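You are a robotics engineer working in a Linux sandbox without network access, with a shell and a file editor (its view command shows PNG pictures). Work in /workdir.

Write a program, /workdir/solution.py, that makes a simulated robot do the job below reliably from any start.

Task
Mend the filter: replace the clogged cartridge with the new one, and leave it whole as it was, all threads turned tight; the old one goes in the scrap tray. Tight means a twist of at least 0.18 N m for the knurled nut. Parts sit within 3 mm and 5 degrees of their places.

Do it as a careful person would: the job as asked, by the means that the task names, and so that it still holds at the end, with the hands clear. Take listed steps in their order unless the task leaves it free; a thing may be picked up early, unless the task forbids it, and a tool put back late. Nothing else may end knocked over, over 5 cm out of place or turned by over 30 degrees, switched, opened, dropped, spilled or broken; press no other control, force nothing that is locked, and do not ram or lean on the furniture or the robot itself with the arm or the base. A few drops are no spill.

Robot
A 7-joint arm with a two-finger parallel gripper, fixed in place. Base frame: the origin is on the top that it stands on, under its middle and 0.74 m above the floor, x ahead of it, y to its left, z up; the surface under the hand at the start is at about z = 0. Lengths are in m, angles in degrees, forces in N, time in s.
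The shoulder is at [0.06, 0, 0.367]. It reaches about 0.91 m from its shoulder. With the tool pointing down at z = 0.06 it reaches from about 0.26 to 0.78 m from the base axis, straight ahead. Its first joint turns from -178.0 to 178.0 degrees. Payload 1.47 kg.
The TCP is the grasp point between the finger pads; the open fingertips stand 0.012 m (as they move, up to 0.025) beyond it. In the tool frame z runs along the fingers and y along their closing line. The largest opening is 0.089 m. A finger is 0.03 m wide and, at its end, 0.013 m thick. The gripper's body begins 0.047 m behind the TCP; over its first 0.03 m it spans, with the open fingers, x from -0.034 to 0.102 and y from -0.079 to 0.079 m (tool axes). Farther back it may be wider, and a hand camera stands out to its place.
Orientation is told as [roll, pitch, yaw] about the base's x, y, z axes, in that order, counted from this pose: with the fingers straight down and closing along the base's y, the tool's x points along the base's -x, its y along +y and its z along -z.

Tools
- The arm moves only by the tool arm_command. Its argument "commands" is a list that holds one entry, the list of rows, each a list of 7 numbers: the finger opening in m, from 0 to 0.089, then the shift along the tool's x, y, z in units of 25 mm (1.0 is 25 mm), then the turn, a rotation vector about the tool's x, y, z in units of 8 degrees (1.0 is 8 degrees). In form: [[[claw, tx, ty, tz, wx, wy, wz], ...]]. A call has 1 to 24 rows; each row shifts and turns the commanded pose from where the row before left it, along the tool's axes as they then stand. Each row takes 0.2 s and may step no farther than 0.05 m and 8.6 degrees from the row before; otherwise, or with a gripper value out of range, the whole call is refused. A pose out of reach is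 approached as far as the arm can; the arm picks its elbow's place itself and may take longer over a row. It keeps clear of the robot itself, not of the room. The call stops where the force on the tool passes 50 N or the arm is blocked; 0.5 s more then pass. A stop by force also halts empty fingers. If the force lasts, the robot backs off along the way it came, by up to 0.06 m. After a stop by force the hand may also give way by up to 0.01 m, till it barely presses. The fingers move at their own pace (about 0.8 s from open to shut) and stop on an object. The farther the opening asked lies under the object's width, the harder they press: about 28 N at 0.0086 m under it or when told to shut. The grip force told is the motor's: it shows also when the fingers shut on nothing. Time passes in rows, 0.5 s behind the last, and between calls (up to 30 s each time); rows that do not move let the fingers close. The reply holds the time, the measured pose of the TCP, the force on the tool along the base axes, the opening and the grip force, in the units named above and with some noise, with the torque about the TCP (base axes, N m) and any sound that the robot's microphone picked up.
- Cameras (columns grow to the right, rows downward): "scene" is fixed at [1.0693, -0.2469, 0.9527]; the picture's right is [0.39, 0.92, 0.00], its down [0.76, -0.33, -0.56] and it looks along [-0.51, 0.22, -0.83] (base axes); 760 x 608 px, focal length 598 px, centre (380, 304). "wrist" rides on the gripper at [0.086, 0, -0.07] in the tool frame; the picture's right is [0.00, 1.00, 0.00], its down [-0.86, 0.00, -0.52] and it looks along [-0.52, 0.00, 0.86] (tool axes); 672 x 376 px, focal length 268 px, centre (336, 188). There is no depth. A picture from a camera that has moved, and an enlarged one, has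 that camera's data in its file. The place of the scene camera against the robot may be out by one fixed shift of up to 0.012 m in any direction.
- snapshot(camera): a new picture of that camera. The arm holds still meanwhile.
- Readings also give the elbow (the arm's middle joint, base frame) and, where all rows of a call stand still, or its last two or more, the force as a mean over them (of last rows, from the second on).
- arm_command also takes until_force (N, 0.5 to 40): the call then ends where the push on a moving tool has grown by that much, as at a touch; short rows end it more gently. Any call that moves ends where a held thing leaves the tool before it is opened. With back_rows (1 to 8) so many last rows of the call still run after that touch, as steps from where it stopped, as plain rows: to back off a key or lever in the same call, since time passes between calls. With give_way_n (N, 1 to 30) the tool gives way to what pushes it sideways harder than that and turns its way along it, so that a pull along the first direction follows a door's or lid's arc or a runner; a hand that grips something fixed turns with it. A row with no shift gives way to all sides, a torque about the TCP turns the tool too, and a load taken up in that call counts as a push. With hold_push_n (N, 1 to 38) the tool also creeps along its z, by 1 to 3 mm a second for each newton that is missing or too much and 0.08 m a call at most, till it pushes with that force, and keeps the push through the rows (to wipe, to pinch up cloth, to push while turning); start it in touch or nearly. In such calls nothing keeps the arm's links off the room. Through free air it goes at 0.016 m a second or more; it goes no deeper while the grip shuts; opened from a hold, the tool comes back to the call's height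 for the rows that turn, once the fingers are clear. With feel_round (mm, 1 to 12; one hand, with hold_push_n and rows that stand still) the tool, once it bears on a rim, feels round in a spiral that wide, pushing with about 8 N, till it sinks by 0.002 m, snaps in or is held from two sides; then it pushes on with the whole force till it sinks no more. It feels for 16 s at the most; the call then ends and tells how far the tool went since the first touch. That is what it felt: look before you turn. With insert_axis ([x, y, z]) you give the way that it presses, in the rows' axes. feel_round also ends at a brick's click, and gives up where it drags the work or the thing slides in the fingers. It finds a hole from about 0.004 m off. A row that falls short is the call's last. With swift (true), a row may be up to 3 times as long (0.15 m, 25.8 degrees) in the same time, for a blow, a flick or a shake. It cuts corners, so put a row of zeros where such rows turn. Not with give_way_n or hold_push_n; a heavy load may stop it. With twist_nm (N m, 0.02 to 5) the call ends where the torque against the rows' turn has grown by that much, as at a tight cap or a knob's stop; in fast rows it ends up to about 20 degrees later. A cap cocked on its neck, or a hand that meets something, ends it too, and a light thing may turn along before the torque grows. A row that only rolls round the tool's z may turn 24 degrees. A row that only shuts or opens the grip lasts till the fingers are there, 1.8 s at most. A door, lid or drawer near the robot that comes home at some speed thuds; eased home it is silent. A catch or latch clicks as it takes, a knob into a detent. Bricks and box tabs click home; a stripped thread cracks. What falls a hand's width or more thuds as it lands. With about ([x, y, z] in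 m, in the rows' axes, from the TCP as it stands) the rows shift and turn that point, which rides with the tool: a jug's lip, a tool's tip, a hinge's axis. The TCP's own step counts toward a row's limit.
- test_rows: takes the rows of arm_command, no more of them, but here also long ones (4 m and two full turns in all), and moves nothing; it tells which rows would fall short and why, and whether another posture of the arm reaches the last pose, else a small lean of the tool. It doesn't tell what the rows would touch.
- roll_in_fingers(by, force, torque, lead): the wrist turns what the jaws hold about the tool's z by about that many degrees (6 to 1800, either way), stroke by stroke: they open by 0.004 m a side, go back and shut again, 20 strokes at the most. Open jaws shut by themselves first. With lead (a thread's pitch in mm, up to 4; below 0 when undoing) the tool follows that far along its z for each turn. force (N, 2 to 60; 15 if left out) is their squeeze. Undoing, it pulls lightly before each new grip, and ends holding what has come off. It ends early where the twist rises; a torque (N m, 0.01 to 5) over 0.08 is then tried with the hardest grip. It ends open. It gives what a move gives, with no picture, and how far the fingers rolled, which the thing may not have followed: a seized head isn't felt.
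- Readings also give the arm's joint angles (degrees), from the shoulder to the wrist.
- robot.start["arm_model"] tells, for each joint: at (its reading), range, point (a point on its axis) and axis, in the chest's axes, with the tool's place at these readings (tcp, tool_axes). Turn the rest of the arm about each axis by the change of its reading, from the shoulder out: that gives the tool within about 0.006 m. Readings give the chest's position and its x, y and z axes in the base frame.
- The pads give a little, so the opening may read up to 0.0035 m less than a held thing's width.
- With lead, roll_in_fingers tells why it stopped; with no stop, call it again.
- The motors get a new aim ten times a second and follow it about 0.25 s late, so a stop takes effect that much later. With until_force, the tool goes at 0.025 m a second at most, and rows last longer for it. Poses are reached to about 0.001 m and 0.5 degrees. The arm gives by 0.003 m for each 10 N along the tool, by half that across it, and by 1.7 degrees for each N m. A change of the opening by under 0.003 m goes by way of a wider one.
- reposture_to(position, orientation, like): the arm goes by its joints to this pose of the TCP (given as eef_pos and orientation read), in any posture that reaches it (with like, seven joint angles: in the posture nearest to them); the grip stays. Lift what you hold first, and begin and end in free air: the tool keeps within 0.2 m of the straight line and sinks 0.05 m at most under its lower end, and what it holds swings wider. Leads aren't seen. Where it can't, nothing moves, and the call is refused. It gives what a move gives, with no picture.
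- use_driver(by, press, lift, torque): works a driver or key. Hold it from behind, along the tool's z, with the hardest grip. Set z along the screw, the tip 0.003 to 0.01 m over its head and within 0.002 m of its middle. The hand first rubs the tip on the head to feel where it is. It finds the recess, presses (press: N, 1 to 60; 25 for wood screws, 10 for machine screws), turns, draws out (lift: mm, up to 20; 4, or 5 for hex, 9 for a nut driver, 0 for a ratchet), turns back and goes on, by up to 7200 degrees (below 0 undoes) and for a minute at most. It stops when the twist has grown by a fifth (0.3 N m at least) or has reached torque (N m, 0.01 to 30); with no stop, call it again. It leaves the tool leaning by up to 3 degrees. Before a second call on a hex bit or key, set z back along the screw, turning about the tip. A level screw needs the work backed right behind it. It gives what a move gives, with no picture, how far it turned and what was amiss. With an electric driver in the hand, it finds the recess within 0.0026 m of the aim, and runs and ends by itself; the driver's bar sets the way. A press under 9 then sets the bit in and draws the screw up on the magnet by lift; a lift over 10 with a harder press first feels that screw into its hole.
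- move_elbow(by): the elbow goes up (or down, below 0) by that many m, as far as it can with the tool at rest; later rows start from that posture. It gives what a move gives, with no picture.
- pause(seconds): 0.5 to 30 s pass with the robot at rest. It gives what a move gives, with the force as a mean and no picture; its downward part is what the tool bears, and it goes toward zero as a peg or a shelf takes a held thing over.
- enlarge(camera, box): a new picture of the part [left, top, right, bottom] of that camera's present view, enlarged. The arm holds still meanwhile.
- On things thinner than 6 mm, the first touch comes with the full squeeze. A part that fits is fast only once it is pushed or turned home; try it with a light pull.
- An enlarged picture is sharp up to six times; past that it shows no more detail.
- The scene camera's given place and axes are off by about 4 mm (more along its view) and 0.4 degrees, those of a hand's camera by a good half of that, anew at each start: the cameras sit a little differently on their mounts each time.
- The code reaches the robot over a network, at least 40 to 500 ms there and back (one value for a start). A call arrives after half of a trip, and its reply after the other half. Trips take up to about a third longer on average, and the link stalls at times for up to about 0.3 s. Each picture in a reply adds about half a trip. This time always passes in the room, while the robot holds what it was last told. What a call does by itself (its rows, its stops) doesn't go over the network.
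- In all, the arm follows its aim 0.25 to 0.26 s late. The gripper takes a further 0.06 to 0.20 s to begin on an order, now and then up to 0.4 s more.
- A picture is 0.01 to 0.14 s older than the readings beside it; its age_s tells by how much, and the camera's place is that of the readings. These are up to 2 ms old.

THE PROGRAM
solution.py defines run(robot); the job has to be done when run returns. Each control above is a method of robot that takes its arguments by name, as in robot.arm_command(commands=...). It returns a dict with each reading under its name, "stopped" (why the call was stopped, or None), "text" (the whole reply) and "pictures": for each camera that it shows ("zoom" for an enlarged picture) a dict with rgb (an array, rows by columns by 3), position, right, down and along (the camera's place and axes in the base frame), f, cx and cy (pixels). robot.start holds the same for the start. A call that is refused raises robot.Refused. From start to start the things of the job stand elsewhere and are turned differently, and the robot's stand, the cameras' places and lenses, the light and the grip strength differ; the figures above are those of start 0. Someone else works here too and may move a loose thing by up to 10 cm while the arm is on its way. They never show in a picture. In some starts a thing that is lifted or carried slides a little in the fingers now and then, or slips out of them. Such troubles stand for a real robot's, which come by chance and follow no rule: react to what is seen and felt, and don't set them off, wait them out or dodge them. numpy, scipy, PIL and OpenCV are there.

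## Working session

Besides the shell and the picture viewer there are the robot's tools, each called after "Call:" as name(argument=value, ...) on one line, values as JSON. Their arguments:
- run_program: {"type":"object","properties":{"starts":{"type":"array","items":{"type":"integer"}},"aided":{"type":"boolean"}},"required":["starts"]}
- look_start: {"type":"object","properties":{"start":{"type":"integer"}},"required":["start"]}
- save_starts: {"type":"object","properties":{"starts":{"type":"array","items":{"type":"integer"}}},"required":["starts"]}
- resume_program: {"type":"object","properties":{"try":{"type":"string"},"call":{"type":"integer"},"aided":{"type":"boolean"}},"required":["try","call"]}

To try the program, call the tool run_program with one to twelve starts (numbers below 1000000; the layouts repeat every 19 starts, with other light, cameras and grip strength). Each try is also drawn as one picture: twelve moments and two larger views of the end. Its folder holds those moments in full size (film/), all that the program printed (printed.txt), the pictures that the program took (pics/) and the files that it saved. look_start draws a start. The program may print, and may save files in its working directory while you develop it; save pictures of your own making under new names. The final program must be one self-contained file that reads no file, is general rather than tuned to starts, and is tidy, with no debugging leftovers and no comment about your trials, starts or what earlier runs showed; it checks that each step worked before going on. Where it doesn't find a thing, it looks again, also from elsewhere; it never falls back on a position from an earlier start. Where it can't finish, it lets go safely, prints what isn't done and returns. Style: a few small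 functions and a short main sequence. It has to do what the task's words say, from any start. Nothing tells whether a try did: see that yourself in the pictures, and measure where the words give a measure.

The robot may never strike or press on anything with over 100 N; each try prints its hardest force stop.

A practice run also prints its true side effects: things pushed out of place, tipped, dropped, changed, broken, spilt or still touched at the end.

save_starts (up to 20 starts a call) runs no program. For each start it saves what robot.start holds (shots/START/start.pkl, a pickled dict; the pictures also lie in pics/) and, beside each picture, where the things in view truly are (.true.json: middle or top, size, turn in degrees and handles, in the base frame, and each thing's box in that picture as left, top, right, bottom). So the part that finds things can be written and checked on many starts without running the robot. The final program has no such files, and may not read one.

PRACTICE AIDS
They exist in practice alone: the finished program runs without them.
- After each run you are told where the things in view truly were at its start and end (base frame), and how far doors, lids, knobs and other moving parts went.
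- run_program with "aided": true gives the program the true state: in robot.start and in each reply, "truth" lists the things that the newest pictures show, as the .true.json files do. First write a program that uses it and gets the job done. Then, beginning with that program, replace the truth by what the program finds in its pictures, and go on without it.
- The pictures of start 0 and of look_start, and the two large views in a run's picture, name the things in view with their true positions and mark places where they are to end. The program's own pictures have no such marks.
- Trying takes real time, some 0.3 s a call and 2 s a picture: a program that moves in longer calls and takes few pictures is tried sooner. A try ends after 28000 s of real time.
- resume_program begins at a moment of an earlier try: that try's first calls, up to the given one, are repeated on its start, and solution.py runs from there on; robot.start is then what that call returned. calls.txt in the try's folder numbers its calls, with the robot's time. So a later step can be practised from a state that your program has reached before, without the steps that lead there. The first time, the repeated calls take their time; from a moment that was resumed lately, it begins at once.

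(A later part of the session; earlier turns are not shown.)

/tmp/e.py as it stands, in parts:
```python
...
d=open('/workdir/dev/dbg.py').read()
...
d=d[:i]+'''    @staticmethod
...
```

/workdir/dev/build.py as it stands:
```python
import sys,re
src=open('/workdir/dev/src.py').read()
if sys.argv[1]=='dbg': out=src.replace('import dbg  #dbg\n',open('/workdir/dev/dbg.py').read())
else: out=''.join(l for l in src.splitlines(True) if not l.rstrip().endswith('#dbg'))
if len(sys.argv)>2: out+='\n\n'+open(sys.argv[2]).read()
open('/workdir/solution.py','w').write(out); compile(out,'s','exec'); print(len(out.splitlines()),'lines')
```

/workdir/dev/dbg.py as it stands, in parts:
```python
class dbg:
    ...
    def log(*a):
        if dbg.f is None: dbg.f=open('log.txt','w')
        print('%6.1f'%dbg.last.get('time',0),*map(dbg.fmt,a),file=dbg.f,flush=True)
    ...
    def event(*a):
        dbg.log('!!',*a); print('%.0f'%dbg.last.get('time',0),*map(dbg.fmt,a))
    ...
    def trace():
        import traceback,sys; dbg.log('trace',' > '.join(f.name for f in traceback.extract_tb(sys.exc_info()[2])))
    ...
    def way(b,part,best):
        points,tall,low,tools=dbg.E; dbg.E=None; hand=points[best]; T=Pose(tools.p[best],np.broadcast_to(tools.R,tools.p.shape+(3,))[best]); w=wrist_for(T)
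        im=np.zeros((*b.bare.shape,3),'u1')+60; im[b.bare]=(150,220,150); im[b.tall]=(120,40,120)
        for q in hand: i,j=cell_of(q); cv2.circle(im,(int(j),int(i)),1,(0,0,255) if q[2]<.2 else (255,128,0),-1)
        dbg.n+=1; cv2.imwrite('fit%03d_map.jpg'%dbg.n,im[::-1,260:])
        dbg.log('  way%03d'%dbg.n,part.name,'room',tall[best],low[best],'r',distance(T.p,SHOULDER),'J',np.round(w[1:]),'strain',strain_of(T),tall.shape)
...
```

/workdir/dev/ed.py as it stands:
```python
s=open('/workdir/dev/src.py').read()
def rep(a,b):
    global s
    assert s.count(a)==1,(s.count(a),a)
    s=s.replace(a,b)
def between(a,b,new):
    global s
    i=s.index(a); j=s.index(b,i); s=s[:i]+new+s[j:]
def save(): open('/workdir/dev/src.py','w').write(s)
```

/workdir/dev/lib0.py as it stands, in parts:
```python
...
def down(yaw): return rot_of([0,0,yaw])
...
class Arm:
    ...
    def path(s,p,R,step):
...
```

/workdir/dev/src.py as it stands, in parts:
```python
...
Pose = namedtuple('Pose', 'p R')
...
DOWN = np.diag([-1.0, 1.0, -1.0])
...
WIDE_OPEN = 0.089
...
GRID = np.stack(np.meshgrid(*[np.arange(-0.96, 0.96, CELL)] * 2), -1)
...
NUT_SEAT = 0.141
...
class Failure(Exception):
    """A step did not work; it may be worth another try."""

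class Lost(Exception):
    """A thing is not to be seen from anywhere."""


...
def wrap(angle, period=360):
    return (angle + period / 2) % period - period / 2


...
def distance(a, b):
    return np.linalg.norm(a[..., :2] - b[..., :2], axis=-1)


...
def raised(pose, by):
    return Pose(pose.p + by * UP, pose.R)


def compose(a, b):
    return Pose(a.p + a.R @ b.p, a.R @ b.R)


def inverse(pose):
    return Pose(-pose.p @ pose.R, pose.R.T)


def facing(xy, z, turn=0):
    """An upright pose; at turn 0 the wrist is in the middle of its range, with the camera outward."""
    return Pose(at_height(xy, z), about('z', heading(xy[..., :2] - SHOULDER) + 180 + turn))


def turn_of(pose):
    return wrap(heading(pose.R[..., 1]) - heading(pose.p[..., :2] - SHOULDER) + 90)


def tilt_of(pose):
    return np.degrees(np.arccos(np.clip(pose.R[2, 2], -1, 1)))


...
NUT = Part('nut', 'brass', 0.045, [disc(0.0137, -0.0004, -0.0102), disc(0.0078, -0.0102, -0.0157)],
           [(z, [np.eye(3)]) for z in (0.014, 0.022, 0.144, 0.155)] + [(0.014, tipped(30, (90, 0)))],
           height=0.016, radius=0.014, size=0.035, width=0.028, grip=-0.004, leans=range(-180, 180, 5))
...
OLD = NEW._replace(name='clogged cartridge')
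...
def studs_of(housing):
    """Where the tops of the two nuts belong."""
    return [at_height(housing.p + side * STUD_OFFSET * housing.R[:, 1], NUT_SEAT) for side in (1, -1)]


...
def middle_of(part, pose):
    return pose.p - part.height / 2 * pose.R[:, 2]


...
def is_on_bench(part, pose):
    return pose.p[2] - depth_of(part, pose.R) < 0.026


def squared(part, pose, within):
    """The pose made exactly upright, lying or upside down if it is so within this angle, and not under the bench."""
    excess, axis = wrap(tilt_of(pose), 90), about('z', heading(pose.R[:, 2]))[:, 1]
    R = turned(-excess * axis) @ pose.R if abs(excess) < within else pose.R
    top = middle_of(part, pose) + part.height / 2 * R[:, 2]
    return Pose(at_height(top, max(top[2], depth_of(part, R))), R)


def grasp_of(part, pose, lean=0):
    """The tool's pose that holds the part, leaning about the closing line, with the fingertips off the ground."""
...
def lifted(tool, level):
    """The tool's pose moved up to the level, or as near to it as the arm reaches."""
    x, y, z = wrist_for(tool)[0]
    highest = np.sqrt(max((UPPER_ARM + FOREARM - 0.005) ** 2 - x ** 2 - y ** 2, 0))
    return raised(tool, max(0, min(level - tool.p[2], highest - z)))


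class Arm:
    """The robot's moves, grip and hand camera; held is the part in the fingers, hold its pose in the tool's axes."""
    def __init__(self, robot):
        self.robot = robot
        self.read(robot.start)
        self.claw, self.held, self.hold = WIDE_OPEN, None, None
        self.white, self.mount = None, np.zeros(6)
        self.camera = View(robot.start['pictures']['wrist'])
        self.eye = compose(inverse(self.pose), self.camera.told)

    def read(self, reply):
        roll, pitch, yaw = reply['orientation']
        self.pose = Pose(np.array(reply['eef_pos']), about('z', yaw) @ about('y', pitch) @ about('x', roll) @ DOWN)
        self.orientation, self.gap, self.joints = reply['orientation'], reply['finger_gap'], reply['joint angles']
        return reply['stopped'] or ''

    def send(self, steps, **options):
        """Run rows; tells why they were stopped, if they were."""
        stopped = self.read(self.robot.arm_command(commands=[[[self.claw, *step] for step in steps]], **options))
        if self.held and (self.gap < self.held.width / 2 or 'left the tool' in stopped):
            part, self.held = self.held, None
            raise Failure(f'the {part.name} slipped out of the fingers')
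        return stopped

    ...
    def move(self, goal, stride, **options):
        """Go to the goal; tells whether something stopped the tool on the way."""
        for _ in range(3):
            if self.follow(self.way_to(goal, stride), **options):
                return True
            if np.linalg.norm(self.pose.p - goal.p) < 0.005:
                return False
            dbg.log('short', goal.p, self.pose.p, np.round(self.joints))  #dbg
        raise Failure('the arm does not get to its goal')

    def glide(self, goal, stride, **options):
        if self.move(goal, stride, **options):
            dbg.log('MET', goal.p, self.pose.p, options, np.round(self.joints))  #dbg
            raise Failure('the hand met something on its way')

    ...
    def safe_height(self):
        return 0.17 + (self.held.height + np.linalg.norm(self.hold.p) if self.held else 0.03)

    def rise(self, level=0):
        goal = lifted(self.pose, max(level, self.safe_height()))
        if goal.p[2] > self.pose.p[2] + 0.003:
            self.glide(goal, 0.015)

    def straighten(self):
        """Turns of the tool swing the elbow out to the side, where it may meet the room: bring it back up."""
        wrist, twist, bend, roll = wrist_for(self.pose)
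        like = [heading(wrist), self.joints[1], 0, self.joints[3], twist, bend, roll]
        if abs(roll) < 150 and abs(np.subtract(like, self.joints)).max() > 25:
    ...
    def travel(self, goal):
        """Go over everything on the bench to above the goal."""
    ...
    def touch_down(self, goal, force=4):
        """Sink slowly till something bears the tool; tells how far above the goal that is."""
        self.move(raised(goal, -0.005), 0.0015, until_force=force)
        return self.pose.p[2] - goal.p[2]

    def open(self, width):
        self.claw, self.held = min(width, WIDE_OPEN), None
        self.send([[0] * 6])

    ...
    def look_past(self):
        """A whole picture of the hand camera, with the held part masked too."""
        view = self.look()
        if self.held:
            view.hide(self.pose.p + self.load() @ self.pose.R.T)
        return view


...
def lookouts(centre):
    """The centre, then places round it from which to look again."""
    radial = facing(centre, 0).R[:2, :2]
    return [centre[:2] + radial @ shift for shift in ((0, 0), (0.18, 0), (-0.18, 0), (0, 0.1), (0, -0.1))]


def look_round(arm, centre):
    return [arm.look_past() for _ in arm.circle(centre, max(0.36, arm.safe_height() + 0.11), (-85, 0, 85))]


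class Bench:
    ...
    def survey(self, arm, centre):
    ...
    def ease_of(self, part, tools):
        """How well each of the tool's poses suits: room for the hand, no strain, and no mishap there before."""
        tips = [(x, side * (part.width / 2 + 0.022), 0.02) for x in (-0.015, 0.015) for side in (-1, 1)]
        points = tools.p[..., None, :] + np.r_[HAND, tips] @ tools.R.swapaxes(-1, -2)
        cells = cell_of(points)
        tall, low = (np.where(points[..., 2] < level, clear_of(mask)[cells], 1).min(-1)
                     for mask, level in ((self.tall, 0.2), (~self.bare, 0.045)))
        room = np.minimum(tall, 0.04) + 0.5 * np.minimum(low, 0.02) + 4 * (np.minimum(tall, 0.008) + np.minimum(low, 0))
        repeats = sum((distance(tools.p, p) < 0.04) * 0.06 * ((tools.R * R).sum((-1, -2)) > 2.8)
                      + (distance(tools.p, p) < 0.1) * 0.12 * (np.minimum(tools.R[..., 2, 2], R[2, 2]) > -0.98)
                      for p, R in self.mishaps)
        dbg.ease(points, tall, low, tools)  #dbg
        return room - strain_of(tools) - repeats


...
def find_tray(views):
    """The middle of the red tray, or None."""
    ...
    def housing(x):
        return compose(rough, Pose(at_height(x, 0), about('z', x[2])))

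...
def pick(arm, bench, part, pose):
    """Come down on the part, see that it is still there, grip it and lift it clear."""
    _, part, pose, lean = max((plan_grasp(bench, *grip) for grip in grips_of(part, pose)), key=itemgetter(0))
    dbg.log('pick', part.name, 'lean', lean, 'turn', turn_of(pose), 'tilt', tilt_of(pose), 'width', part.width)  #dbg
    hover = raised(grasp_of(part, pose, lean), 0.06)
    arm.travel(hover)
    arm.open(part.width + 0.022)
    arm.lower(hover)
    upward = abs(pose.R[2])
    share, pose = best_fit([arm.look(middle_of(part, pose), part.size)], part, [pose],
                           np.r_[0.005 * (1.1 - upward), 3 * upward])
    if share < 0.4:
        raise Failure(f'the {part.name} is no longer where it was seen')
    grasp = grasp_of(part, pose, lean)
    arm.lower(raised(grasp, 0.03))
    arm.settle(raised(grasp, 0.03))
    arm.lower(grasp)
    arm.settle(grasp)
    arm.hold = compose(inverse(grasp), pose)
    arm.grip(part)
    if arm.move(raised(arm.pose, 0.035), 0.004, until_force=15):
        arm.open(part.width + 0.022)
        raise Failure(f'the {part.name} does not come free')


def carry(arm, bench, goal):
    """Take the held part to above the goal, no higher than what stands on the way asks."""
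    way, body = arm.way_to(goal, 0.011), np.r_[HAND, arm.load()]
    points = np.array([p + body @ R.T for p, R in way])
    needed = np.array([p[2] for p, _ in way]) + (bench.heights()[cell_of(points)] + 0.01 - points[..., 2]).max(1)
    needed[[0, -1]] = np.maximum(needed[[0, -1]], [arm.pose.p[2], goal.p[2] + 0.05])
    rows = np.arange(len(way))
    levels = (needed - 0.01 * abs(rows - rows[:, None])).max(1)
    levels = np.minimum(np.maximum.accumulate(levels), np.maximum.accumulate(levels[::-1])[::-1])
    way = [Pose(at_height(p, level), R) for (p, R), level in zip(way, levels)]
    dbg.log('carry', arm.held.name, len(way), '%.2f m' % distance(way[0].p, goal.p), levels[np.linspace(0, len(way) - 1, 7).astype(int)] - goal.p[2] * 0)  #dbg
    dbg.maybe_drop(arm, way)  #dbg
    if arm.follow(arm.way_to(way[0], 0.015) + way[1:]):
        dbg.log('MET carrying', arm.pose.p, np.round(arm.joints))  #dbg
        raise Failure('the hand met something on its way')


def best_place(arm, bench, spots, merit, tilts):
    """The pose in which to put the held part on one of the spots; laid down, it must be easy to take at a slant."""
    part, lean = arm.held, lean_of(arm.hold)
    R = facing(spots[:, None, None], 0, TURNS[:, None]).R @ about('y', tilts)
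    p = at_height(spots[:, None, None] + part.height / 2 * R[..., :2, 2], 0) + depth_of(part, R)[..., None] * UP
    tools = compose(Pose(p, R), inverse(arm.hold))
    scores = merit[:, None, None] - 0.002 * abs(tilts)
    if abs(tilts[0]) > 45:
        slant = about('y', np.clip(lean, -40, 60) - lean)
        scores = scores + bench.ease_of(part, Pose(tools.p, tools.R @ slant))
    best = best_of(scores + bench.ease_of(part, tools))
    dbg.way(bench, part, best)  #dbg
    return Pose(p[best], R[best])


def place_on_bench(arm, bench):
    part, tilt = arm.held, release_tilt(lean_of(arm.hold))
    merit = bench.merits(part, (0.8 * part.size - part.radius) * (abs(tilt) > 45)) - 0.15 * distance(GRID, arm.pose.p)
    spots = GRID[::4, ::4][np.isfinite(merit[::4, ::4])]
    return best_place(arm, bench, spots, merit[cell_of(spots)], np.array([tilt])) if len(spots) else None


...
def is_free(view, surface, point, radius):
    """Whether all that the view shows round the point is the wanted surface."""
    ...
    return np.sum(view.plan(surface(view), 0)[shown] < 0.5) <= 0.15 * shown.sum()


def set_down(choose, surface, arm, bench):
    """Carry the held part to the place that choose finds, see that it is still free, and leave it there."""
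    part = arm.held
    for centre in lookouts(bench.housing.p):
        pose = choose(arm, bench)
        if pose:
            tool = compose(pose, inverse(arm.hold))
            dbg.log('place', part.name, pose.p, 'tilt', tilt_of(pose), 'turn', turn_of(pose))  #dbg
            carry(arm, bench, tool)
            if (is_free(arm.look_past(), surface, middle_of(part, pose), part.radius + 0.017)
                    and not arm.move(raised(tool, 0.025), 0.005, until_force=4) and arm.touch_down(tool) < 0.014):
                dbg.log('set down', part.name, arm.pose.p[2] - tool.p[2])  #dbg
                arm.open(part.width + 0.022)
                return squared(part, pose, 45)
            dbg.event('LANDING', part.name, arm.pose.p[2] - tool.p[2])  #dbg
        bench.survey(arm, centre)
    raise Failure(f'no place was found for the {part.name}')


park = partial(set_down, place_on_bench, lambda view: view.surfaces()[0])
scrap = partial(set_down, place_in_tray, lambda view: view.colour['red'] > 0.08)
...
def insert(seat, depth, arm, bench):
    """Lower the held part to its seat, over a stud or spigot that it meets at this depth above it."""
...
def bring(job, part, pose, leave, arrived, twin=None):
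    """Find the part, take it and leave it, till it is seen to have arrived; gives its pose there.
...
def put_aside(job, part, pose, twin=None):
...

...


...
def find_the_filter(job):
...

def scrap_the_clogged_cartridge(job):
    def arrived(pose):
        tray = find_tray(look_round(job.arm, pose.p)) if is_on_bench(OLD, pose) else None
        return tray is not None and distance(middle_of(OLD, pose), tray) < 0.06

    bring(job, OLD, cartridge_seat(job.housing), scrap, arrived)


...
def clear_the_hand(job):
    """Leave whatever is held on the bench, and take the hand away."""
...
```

View /tmp/o.png

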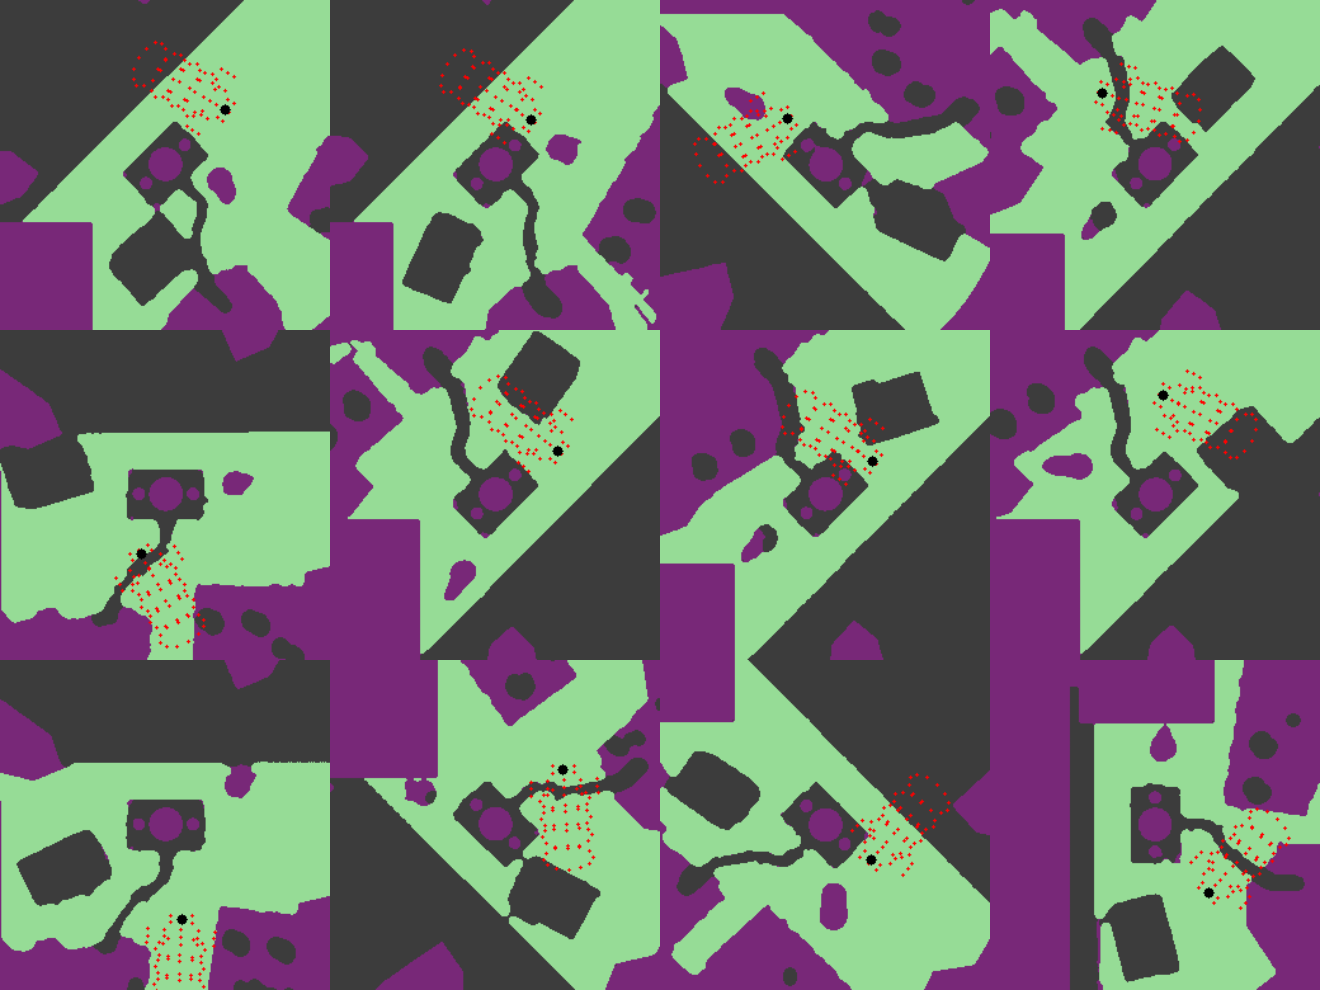

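```bash
cd /workdir && python3 - <<'E'
import sys; sys.path.insert(0,'dev')
from ed import *
rep('''class Lost(Exception):
''','''class OutOfReach(Failure):
    """The arm fell short of its goal."""


class Lost(Exception):
''')
rep("""        raise Failure('the arm does not get to its goal')""","""        raise OutOfReach('the arm does not get to its goal')""")
rep("""    def rise(self, level=0):
        goal = lifted(self.pose, max(level, self.safe_height()))
        if goal.p[2] > self.pose.p[2] + 0.003:
            self.glide(goal, 0.015)
""","""    def rise(self, level=0):
        \"\"\"Go straight up; where a joint is at its limit, turn the tool upright on the way.\"\"\"
        goal = lifted(self.pose, max(level, self.safe_height()))
        try:
            if goal.p[2] > self.pose.p[2] + 0.003:
                self.glide(goal, 0.015)
        except OutOfReach:
            self.glide(Pose(goal.p, facing(goal.p, 0).R @ DOWN), 0.015, until_force=10)
""")
rep("""        self.claw, self.held, self.hold = WIDE_OPEN, None, None
""","""        self.claw, self.held, self.hold, self.dropped = WIDE_OPEN, None, None, None
""")
rep("""            part, self.held = self.held, None
            raise Failure(f'the {part.name} slipped out of the fingers')""","""            self.dropped, self.held = self.held, None
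            raise Failure(f'the {self.dropped.name} slipped out of the fingers')""")
rep("""    hover = raised(grasp_of(part, pose, lean), 0.06)
    arm.travel(hover)
""","""    hover, arm.dropped = raised(grasp_of(part, pose, lean), 0.06), None
    arm.travel(hover)
""")
rep("""def scrap_the_clogged_cartridge(job):
    def arrived(pose):
        tray = find_tray(look_round(job.arm, pose.p)) if is_on_bench(OLD, pose) else None
""","""def scrap_the_clogged_cartridge(job):
    \"\"\"Stand the old cartridge in the tray; one that fell into it is taken up again and set down.\"\"\"
    def arrived(pose):
        tray = find_tray(look_round(job.arm, pose.p)) if is_on_bench(OLD, pose) and job.arm.dropped is not OLD else None
""")
rep("needed - 0.01 * abs(rows - rows[:, None])","needed - 0.02 * abs(rows - rows[:, None])")
rep("    if abs(tilts[0]) > 45:\n","    if abs(tilts[0]) > 45 and part is not NUT:\n")
rep("- 0.15 * distance(GRID, arm.pose.p)","- 0.25 * distance(GRID, arm.pose.p)")
between("def set_down(choose, surface, arm, bench):","park = partial(",'''def lands(arm, bench, pose, surface):
    """Carry the held part to the pose, see that the place is still free, and lower it; tells whether it got down."""
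    part, tool = arm.held, compose(pose, inverse(arm.hold))
    dbg.log('place', part.name, pose.p, 'tilt', tilt_of(pose), 'turn', turn_of(pose))  #dbg
    carry(arm, bench, tool)
    if (is_free(arm.look_past(), surface, middle_of(part, pose), part.radius + 0.012)
            and not arm.move(raised(tool, 0.025), 0.005, until_force=4) and arm.touch_down(tool) < 0.014):
        dbg.log('set down', part.name, arm.pose.p[2] - tool.p[2])  #dbg
        return True
    dbg.event('LANDING', part.name, arm.pose.p[2] - tool.p[2])  #dbg
    bench.mishaps.append(tool)
    return False


def set_down(choose, surface, arm, bench):
    """Leave the held part at the place that choose finds, looking round anew when two places have failed."""
    part = arm.held
    for centre in lookouts(bench.housing.p):
        for _ in range(2):
            pose = choose(arm, bench)
            if pose and lands(arm, bench, pose, surface):
                arm.open(part.width + 0.022)
                return squared(part, pose, 45)
        bench.survey(arm, centre)
    raise Failure(f'no place was found for the {part.name}')


''')
save()
E
grep -n "def between" -A8 dev/ed.py; python3 dev/build.py dbg; sed -n '/^def lands/,/^scrap = /p' dev/src.py | tail -22; python3 dev/t20.py
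```

```text
6:def between(a,b,new):
7-    global s
8-    i=s.index(a); j=s.index(b,i); s=s[:i]+new+s[j:]
9-def save(): open('/workdir/dev/src.py','w').write(s)
1259 lines
        dbg.log('set down', part.name, arm.pose.p[2] - tool.p[2])  #dbg
        return True
    dbg.event('LANDING', part.name, arm.pose.p[2] - tool.p[2])  #dbg
    bench.mishaps.append(tool)
    return False


def set_down(choose, surface, arm, bench):
    """Leave the held part at the place that choose finds, looking round anew when two places have failed."""
    part = arm.held
    for centre in lookouts(bench.housing.p):
        for _ in range(2):
            pose = choose(arm, bench)
            if pose and lands(arm, bench, pose, surface):
                arm.open(part.width + 0.022)
                return squared(part, pose, 45)
        bench.survey(arm, centre)
    raise Failure(f'no place was found for the {part.name}')


park = partial(set_down, place_on_bench, lambda view: view.surfaces()[0])
scrap = partial(set_down, place_in_tray, lambda view: view.colour['red'] > 0.08)
100 [0.5  0.49 0.01] r 0.66 J [-62.  76. 133.] strain 0.05 ease 0.01 floor 0.18
101 [0.51 0.46 0.01] r 0.65 J [-62.  75. 135.] strain 0.05 ease -0.09 floor 0.16
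102 [ 0.51 -0.48  0.01] r 0.66 J [  62.   76. -133.] strain 0.05 ease -0.18 floor 0.35
103 [0.18 0.55 0.01] r 0.57 J [  48.   88. -142.] strain 0.07 ease -0.09 floor 0.38
104 [0.71 0.1  0.01] r 0.66 J [ 128.   44. -160.] strain 0.12 ease -0.10 floor 0.23
105 [0.43 0.42 0.01] r 0.56 J [  48.   87. -143.] strain 0.08 ease -0.02 floor 0.17
106 [0.34 0.59 0.01] r 0.66 J [  62.   76. -133.] strain 0.05 ease -0.12 floor 0.30
107 [0.33 0.54 0.01] r 0.61 J [  55.   82. -138.] strain 0.06 ease 0.01 floor 0.26
108 [0.69 0.11 0.01] r 0.64 J [  98.   53. -151.] strain 0.10 ease -0.05 floor 0.21
109 [ 0.54 -0.23  0.01] r 0.54 J [  48.   84. -147.] strain 0.09 ease -0.02 floor 0.35
110 [ 0.46 -0.51  0.01] r 0.65 J [-62.  75. 134.] strain 0.05 ease -0.09 floor 0.16
111 [ 0.2  -0.54  0.01] r 0.55 J [  48.   86. -144.] strain 0.08 ease -0.06 floor 1020847030408207077723392039228276736.00
```

View /tmp/o.png

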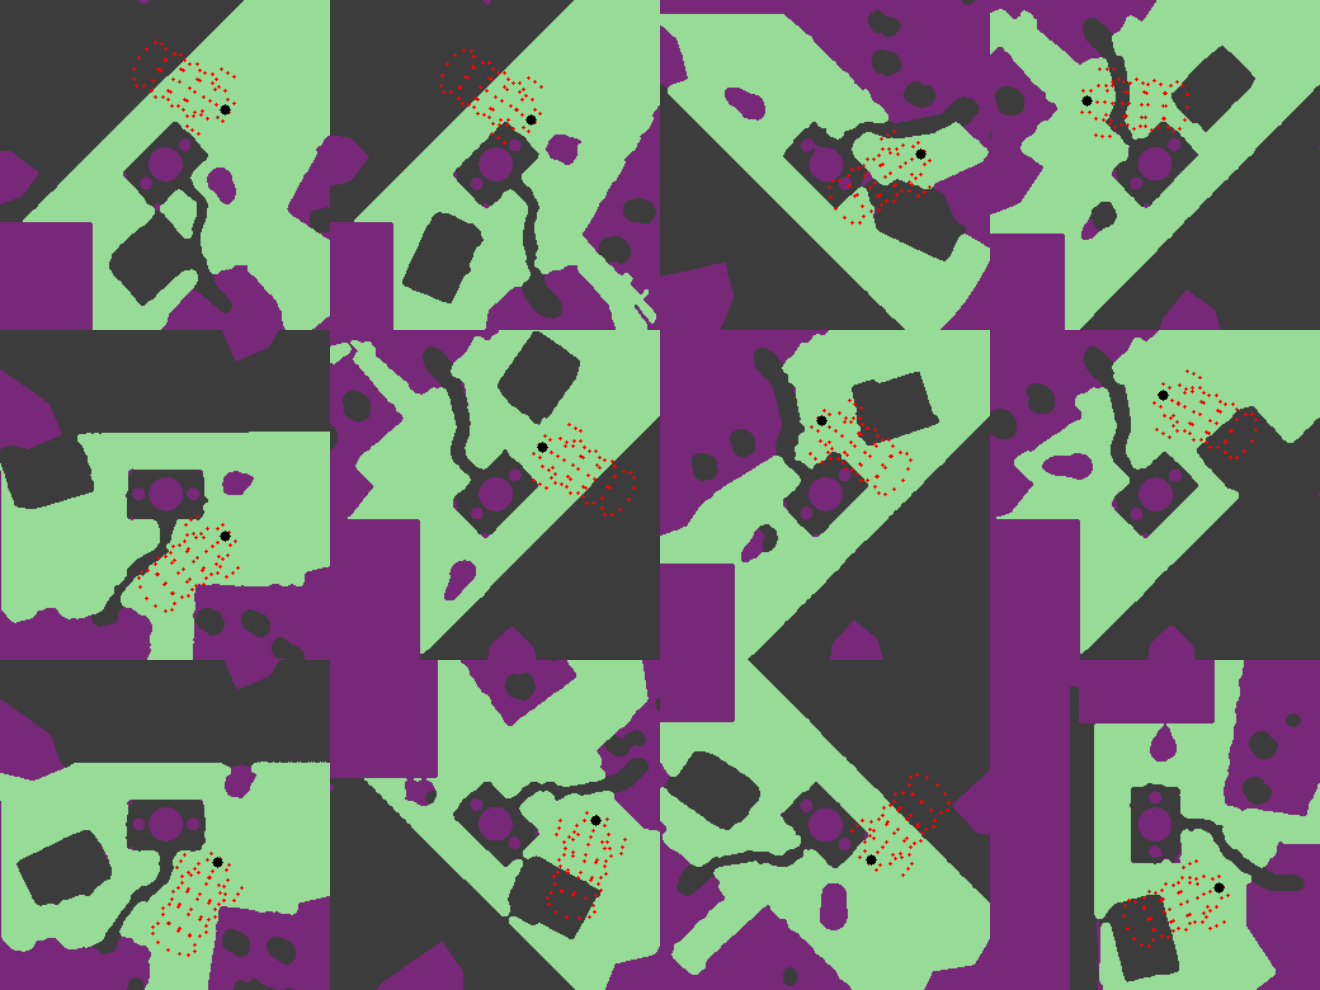

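```bash
cd /workdir && python3 - <<'E'
import sys; sys.path.insert(0,'dev')
from ed import *
rep("""        room = np.minimum(tall, 0.04) + 0.5 * np.minimum(low, 0.02) + 4 * (np.minimum(tall, 0.008) + np.minimum(low, 0))
""","""        room = (np.interp(tall, [-0.2, -0.005, 0.008, 0.04], [-1.2, -0.15, 0.04, 0.072])
                + np.interp(low, [-0.2, 0, 0.02], [-0.9, 0, 0.01]))
""")
save()
E
python3 dev/t20.py | cut -c1-90
cat > dev/e11.py <<'E'
def run(robot):
    robot=dbg.wrap(robot); job=SimpleNamespace(arm=Arm(robot)); arm=job.arm
    find_the_filter(job); bench=job.bench
    studs=studs_of(job.housing); k=int(job.housing.p[0]*1000)%2; twin=facing(studs[1-k],NUT_SEAT)
    rng=np.random.default_rng(int(job.housing.p[1]*1e5)%1000); flips=0
    try:
        pose=put_aside(job,NUT,facing(studs[k],NUT_SEAT),twin)
        for n in range(6):
            bench.survey(arm,pose.p); pick(arm,bench,NUT,pose); W=NUT.width
            arm.glide(raised(arm.pose,.03),.01)
            a=rng.random()*6.28; d=np.array([np.cos(a),np.sin(a),0])*.006; r=[*(d@arm.pose.R/.025).tolist(),0,float(rng.choice([-1,1])),0]
            arm.read(robot.arm_command(commands=[[[0 if i<1 else W+.001,*r] for i in range(3)]+[[W+.001]+[0]*6]*3])); arm.held=None; arm.open(W+.02)
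            robot.pause(seconds=2)
            T=robot.snapshot(camera='scene').get('truth',[])+robot.snapshot(camera='wrist').get('truth',[])
            st=set((tuple(t['centre']),t['tilt']) for t in T if 'nut' in t['name'] and t['centre'][2]<.1); t0=dbg.last['time']
            dbg.log('DROPPED',st)
            pose=bring(job,NUT,pose,park,lambda p: tilt_of(p)<5 and p.p[2]<.02 and distance(p.p,job.housing.p)>.11,twin)
            sys.stdout.write('%s %.0f s; '%([s[1] for s in st],dbg.last['time']-t0))
            flips+=dbg.last['time']-t0>100
            if flips>=2: break
    except (Failure,Lost,robot.Refused) as e:
        dbg.trace(); dbg.log('FAILED',e); sys.stdout.write('FAILED %s\n'%e)
    clear_the_hand(job)
import sys
print=lambda *a,**k: sys.modules['builtins'].print(*a,**k) if 'file' in k else None
E
python3 dev/build.py dbg dev/e11.py
```

```text
100 [0.5  0.49 0.01] r 0.66 J [-62.  76. 133.] strain 0.05 ease 0.01 floor 0.18
101 [0.51 0.46 0.01] r 0.65 J [-62.  75. 135.] strain 0.05 ease -0.09 floor 0.16
102 [ 0.49 -0.49  0.01] r 0.65 J [  62.   75. -135.] strain 0.05 ease -0.35 floor 0.32
103 [0.18 0.55 0.01] r 0.57 J [  48.   88. -142.] strain 0.07 ease -0.09 floor 0.38
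104 [0.71 0.11 0.01] r 0.66 J [ 128.   44. -159.] strain 0.12 ease -0.14 floor 0.22
105 [0.43 0.42 0.01] r 0.56 J [  48.   87. -143.] strain 0.08 ease -0.02 floor 0.17
106 [0.49 0.49 0.01] r 0.65 J [  97.   52. -149.] strain 0.09 ease -0.18 floor 0.12
107 [0.33 0.54 0.01] r 0.61 J [  55.   82. -138.] strain 0.06 ease 0.01 floor 0.26
108 [0.69 0.11 0.01] r 0.64 J [  98.   53. -151.] strain 0.10 ease -0.05 floor 0.21
109 [ 0.54 -0.23  0.01] r 0.54 J [  48.   84. -147.] strain 0.09 ease -0.02 floor 0.35
110 [ 0.46 -0.52  0.01] r 0.66 J [-62.  76. 132.] strain 0.07 ease -0.10 floor 0.17
111 [ 0.2  -0.54  0.01] r 0.55 J [  48.   86. -144.] strain 0.08 ease -0.06 floor 10208470
1287 lines
```

Call:
run_program(starts=[100,101,102,103,104,105,106,107,108,109,110,111], aided=true)

```text
start 100: the program ran to its end; ended at 1075 s after 541 calls; force stops 0; side effects: none; picture: runs/038_start100/film.png
truly, at the start (base frame, m): new cartridge middle [0.46, 0.339, 0.035], turned 171.0 degrees; filter hood middle [0.332, 0.375, 0.09], turned -135.0 degrees; knurled nut middle [0.378, 0.42, 0.133], turned -135.0 degrees; knurled nut middle [0.287, 0.33, 0.133], turned -135.0 degrees; clogged cartridge middle [0.332, 0.375, 0.065], turned -135.0 degrees; scrap tray top [0.301, 0.167, 0.004], turned -139.0 degrees
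truly, at the end (base frame, m): new cartridge middle [0.46, 0.339, 0.035], turned 171.0 degrees; filter hood middle [0.332, 0.375, 0.09], turned -135.0 degrees; knurled nut middle [0.649, 0.573, 0.014], turned -102.0 degrees; knurled nut middle [0.287, 0.33, 0.133], turned -135.0 degrees; clogged cartridge middle [0.332, 0.375, 0.065], turned -135.0 degrees; scrap tray top [0.301, 0.167, 0.004], turned -139.0 degrees; leaflet middle [0.808, 0.402, 0.133], turned -120.0 degrees
  return _nanquantile_unchecked(
[180] 205 s; FAILED the nut does not get to its place

start 101: the program ran to its end; ended at 1353 s after 686 calls; force stops 0; side effects: none; picture: runs/038_start101/film.png
truly, at the start (base frame, m): new cartridge middle [0.554, 0.417, 0.035], turned -154.0 degrees; filter hood middle [0.403, 0.375, 0.09], turned -135.0 degrees; knurled nut middle [0.448, 0.42, 0.133], turned -135.0 degrees; knurled nut middle [0.358, 0.33, 0.133], turned -135.0 degrees; clogged cartridge middle [0.403, 0.375, 0.065], turned -135.0 degrees; scrap tray top [0.283, 0.165, 0.004], turned -114.0 degrees; scrap tray middle [0.283, 0.165, 0.018], turned -114.0 degrees
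truly, at the end (base frame, m): new cartridge middle [0.549, 0.422, 0.035], turned -155.0 degrees; filter hood middle [0.403, 0.375, 0.09], turned -135.0 degrees; knurled nut middle [0.539, 0.299, 0.014], turned 121.0 degrees; knurled nut middle [0.358, 0.33, 0.133], turned -135.0 degrees; clogged cartridge middle [0.403, 0.375, 0.065], turned -135.0 degrees; scrap tray top [0.283, 0.165, 0.004], turned -114.0 degrees; leaflet middle [0.799, 0.337, 0.133], turned -122.0 degrees; scrap tray middle [0.283, 0.165, 0.018], turned -114.0 degrees
FAILED the nut does not get to its place

start 102: the program ran to its end; ended at 977 s after 481 calls; force stops 0; side effects: none; picture: runs/038_start102/film.png
truly, at the start (base frame, m): new cartridge middle [0.087, -0.379, 0.035], turned -81.0 degrees; filter hood middle [0.262, -0.516, 0.09], turned -45.0 degrees; knurled nut middle [0.216, -0.471, 0.133], turned -45.0 degrees; knurled nut middle [0.307, -0.561, 0.133], turned -45.0 degrees; clogged cartridge middle [0.262, -0.516, 0.065], turned -45.0 degrees; scrap tray top [0.469, -0.641, 0.004], turned -25.0 degrees
truly, at the end (base frame, m): new cartridge middle [0.087, -0.379, 0.035], turned -81.0 degrees; filter hood middle [0.262, -0.516, 0.09], turned -46.0 degrees; knurled nut middle [0.216, -0.471, 0.133], turned -45.0 degrees; knurled nut middle [0.324, -0.525, 0.016], turned -143.0 degrees; clogged cartridge middle [0.262, -0.516, 0.065], turned -45.0 degrees; scrap tray top [0.469, -0.641, 0.004], turned -25.0 degrees; scrap tray middle [0.469, -0.641, 0.018], turned -25.0 degrees; leaflet middle [0.356, -0.204, 0.133], turned -44.0 degrees
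[0] 14 s; FAILED the nut does not get to its place

start 103: the program ran to its end; ended at 1417 s after 678 calls; force stops 0; side effects: none; picture: runs/038_start103/film.png
truly, at the start (base frame, m): new cartridge middle [0.253, 0.281, 0.035], turned 178.0 degrees; filter hood middle [0.375, 0.403, 0.09], turned 45.0 degrees; knurled nut middle [0.33, 0.358, 0.133], turned 45.0 degrees; knurled nut middle [0.42, 0.448, 0.133], turned 45.0 degrees; clogged cartridge middle [0.375, 0.403, 0.065], turned 45.0 degrees; scrap tray top [0.509, 0.575, 0.004], turned 45.0 degrees; leaflet middle [-0.082, 0.469, 0.133], turned 41.0 degrees
truly, at the end (base frame, m): new cartridge middle [0.253, 0.281, 0.035], turned 178.0 degrees; filter hood middle [0.375, 0.403, 0.09], turned 45.0 degrees; knurled nut middle [0.33, 0.358, 0.133], turned 45.0 degrees; knurled nut middle [0.36, 0.589, 0.014], turned -17.0 degrees; clogged cartridge middle [0.375, 0.403, 0.065], turned 45.0 degrees; scrap tray top [0.511, 0.577, 0.004], turned 44.0 degrees; scrap tray middle [0.511, 0.577, 0.018], turned 44.0 degrees
FAILED the nut does not get to its place

start 104: the program ran to its end; ended at 1709 s after 716 calls; force stops 0; side effects: none; picture: runs/038_start104/film.png
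truly, at the start (base frame, m): new cartridge middle [0.713, 0.205, 0.035], turned -26.0 degrees; filter hood middle [0.55, 0.18, 0.09], turned -180.0 degrees; knurled nut middle [0.614, 0.18, 0.133], turned -180.0 degrees; knurled nut middle [0.486, 0.18, 0.133], turned -180.0 degrees; clogged cartridge middle [0.55, 0.18, 0.065], turned -180.0 degrees; scrap tray top [0.286, 0.225, 0.004], turned -163.0 degrees
truly, at the end (base frame, m): new cartridge middle [0.713, 0.205, 0.035], turned -26.0 degrees; filter hood middle [0.55, 0.18, 0.09], turned -180.0 degrees; knurled nut middle [0.614, 0.18, 0.133], turned -180.0 degrees; knurled nut middle [0.695, 0.073, 0.014], turned -93.0 degrees; clogged cartridge middle [0.55, 0.18, 0.065], turned -180.0 degrees; scrap tray top [0.286, 0.225, 0.004], turned -163.0 degrees; leaflet middle [0.829, -0.141, 0.133], turned 178.0 degrees
[0] 22 s; FAILED the nut does not get to its place

start 105: the program ran to its end; ended at 1134 s after 508 calls; force stops 0; side effects: none; picture: runs/038_start105/film.png
truly, at the start (base frame, m): new cartridge middle [0.264, 0.114, 0.035], turned -106.0 degrees; filter hood middle [0.339, 0.297, 0.09], turned 45.0 degrees; knurled nut middle [0.294, 0.252, 0.133], turned 45.0 degrees; knurled nut middle [0.385, 0.342, 0.133], turned 45.0 degrees; clogged cartridge middle [0.339, 0.297, 0.065], turned 45.0 degrees; scrap tray top [0.443, 0.557, 0.004], turned 55.0 degrees
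truly, at the end (base frame, m): new cartridge middle [0.264, 0.114, 0.035], turned -106.0 degrees; filter hood middle [0.339, 0.297, 0.09], turned 45.0 degrees; knurled nut middle [0.247, 0.321, 0.014], turned -94.0 degrees; knurled nut middle [0.385, 0.342, 0.133], turned 45.0 degrees; clogged cartridge middle [0.339, 0.297, 0.065], turned 45.0 degrees; scrap tray top [0.443, 0.557, 0.004], turned 55.0 degrees; scrap tray middle [0.443, 0.557, 0.018], turned 55.0 degrees; leaflet middle [-0.105, 0.415, 0.133], turned 40.0 degrees
FAILED the nut does not get to its place

start 106: the program ran to its end; ended at 393 s after 130 calls; force stops 0; side effects: none; picture: runs/038_start106/film.png
truly, at the start (base frame, m): new cartridge middle [0.231, 0.295, 0.035], turned -49.0 degrees; filter hood middle [0.375, 0.403, 0.09], turned 45.0 degrees; knurled nut middle [0.33, 0.358, 0.133], turned 45.0 degrees; knurled nut middle [0.42, 0.448, 0.133], turned 45.0 degrees; clogged cartridge middle [0.375, 0.403, 0.065], turned 45.0 degrees; scrap tray top [0.53, 0.601, 0.004], turned 18.0 degrees
truly, at the end (base frame, m): new cartridge middle [0.231, 0.295, 0.035], turned -49.0 degrees; filter hood middle [0.375, 0.403, 0.09], turned 45.0 degrees; knurled nut middle [0.398, 0.593, 0.008], turned -32.0 degrees; knurled nut middle [0.42, 0.448, 0.133], turned 45.0 degrees; clogged cartridge middle [0.375, 0.403, 0.065], turned 45.0 degrees; scrap tray top [0.53, 0.601, 0.004], turned 18.0 degrees; scrap tray middle [0.53, 0.601, 0.018], turned 18.0 degrees; leaflet middle [0.036, 0.474, 0.133], turned 31.0 degrees
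FAILED the nut is no longer where it was seen

start 107: the program ran to its end; ended at 1422 s after 720 calls; force stops 0; side effects: none; picture: runs/038_start107/film.png
truly, at the start (base frame, m): new cartridge middle [0.161, 0.362, 0.035], turned -51.0 degrees; filter hood middle [0.339, 0.297, 0.09], turned 45.0 degrees; knurled nut middle [0.294, 0.252, 0.133], turned 45.0 degrees; knurled nut middle [0.385, 0.342, 0.133], turned 45.0 degrees; clogged cartridge middle [0.339, 0.297, 0.065], turned 45.0 degrees; scrap tray top [0.531, 0.407, 0.004], turned 41.0 degrees; leaflet middle [-0.064, 0.449, 0.133], turned 34.0 degrees
truly, at the end (base frame, m): 
[180] 153 s; FAILED the nut does not get to its place

start 108: the program ran to its end; ended at 408 s after 163 calls; force stops 0; side effects: none; picture: runs/038_start108/film.png
truly, at the start (base frame, m): new cartridge middle [0.718, 0.272, 0.035], turned -111.0 degrees; filter hood middle [0.55, 0.18, 0.09], turned -180.0 degrees; knurled nut middle [0.614, 0.18, 0.133], turned -180.0 degrees; knurled nut middle [0.486, 0.18, 0.133], turned -180.0 degrees; clogged cartridge middle [0.55, 0.18, 0.065], turned -180.0 degrees; scrap tray top [0.322, 0.081, 0.004], turned -154.0 degrees; scrap tray middle [0.322, 0.081, 0.018], turned -154.0 degrees
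truly, at the end (base frame, m): new cartridge middle [0.718, 0.272, 0.035], turned -111.0 degrees; filter hood middle [0.55, 0.18, 0.09], turned -180.0 degrees; knurled nut middle [0.614, 0.18, 0.133], turned -180.0 degrees; knurled nut middle [0.542, 0.021, 0.008], turned -27.0 degrees; clogged cartridge middle [0.55, 0.18, 0.065], turned -180.0 degrees; scrap tray top [0.322, 0.081, 0.004], turned -154.0 degrees; scrap tray middle [0.322, 0.081, 0.018], turned -154.0 degrees; leaflet middle [0.874, -0.144, 0.133], turned 171.0 degrees
[0] 18 s; FAILED the hand met something on its way

start 109: the program ran to its end; ended at 1261 s after 568 calls; force stops 0; side effects: none; picture: runs/038_start109/film.png
truly, at the start (base frame, m): new cartridge middle [0.128, -0.196, 0.035], turned 133.0 degrees; filter hood middle [0.297, -0.269, 0.09], turned -45.0 degrees; knurled nut middle [0.252, -0.223, 0.133], turned -45.0 degrees; knurled nut middle [0.342, -0.314, 0.133], turned -45.0 degrees; clogged cartridge middle [0.297, -0.269, 0.065], turned -45.0 degrees; scrap tray top [0.423, -0.436, 0.004], turned -29.0 degrees; leaflet middle [0.284, 0.192, 0.133], turned -54.0 degrees
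truly, at the end (base frame, m): new cartridge middle [0.128, -0.196, 0.035], turned 133.0 degrees; filter hood middle [0.295, -0.266, 0.093], turned -45.0 degrees; knurled nut middle [0.328, -0.196, 0.014], turned -149.0 degrees; knurled nut middle [0.342, -0.314, 0.133], turned -45.0 degrees; clogged cartridge middle [0.296, -0.268, 0.065], turned -45.0 degrees; scrap tray top [0.423, -0.436, 0.004], turned -29.0 degrees; scrap tray middle [0.423, -0.436, 0.018], turned -29.0 degrees; leaflet middle [0.284, 0.192, 0.133], turned -54.0 degrees
[0] 52 s; FAILED the nut does not get to its place

start 110: the program ran to its end; ended at 360 s after 125 calls; force stops 0; side effects: none; picture: runs/038_start110/film.png
truly, at the start (base frame, m): new cartridge middle [0.395, -0.567, 0.035], turned -10.0 degrees; filter hood middle [0.375, -0.403, 0.09], turned 135.0 degrees; knurled nut middle [0.42, -0.448, 0.133], turned 135.0 degrees; knurled nut middle [0.329, -0.358, 0.133], turned 135.0 degrees; clogged cartridge middle [0.375, -0.403, 0.065], turned 135.0 degrees; scrap tray top [0.125, -0.324, 0.004], turned 145.0 degrees; scrap tray middle [0.125, -0.324, 0.018], turned 145.0 degrees
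truly, at the end (base frame, m): new cartridge middle [0.395, -0.567, 0.035], turned -10.0 degrees; filter hood middle [0.375, -0.403, 0.09], turned 135.0 degrees; knurled nut middle [0.42, -0.448, 0.133], turned 135.0 degrees; knurled nut middle [0.202, -0.262, 0.008], turned 115.0 degrees; clogged cartridge middle [0.375, -0.403, 0.065], turned 135.0 degrees; scrap tray top [0.125, -0.324, 0.004], turned 145.0 degrees; scrap tray middle [0.125, -0.324, 0.018], turned 145.0 degrees
FAILED the nut slipped out of the fingers

start 111: the program ran to its end; ended at 1036 s after 534 calls; force stops 0; side effects: none; picture: runs/038_start111/film.png
truly, at the start (base frame, m): new cartridge middle [0.038, -0.217, 0.035], turned 17.0 degrees; filter hood middle [0.02, -0.4, 0.09], turned -90.0 degrees; knurled nut middle [0.02, -0.336, 0.133], turned -90.0 degrees; knurled nut middle [0.02, -0.464, 0.133], turned -90.0 degrees; clogged cartridge middle [0.02, -0.4, 0.065], turned -90.0 degrees; scrap tray top [-0.01, -0.655, 0.004], turned -76.0 degrees
truly, at the end (base frame, m): new cartridge middle [0.038, -0.217, 0.035], turned 17.0 degrees; filter hood middle [0.02, -0.4, 0.09], turned -90.0 degrees; knurled nut middle [0.02, -0.336, 0.133], turned -90.0 degrees; knurled nut middle [0.112, -0.422, 0.008], turned 154.0 degrees; clogged cartridge middle [0.02, -0.4, 0.065], turned -90.0 degrees; scrap tray top [-0.01, -0.655, 0.004], turned -76.0 degrees; leaflet middle [0.308, -0.158, 0.133], turned -98.0 degrees; scrap tray middle [-0.01, -0.655, 0.018], turned -76.0 degrees
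FAILED the nut does not get to its place
```

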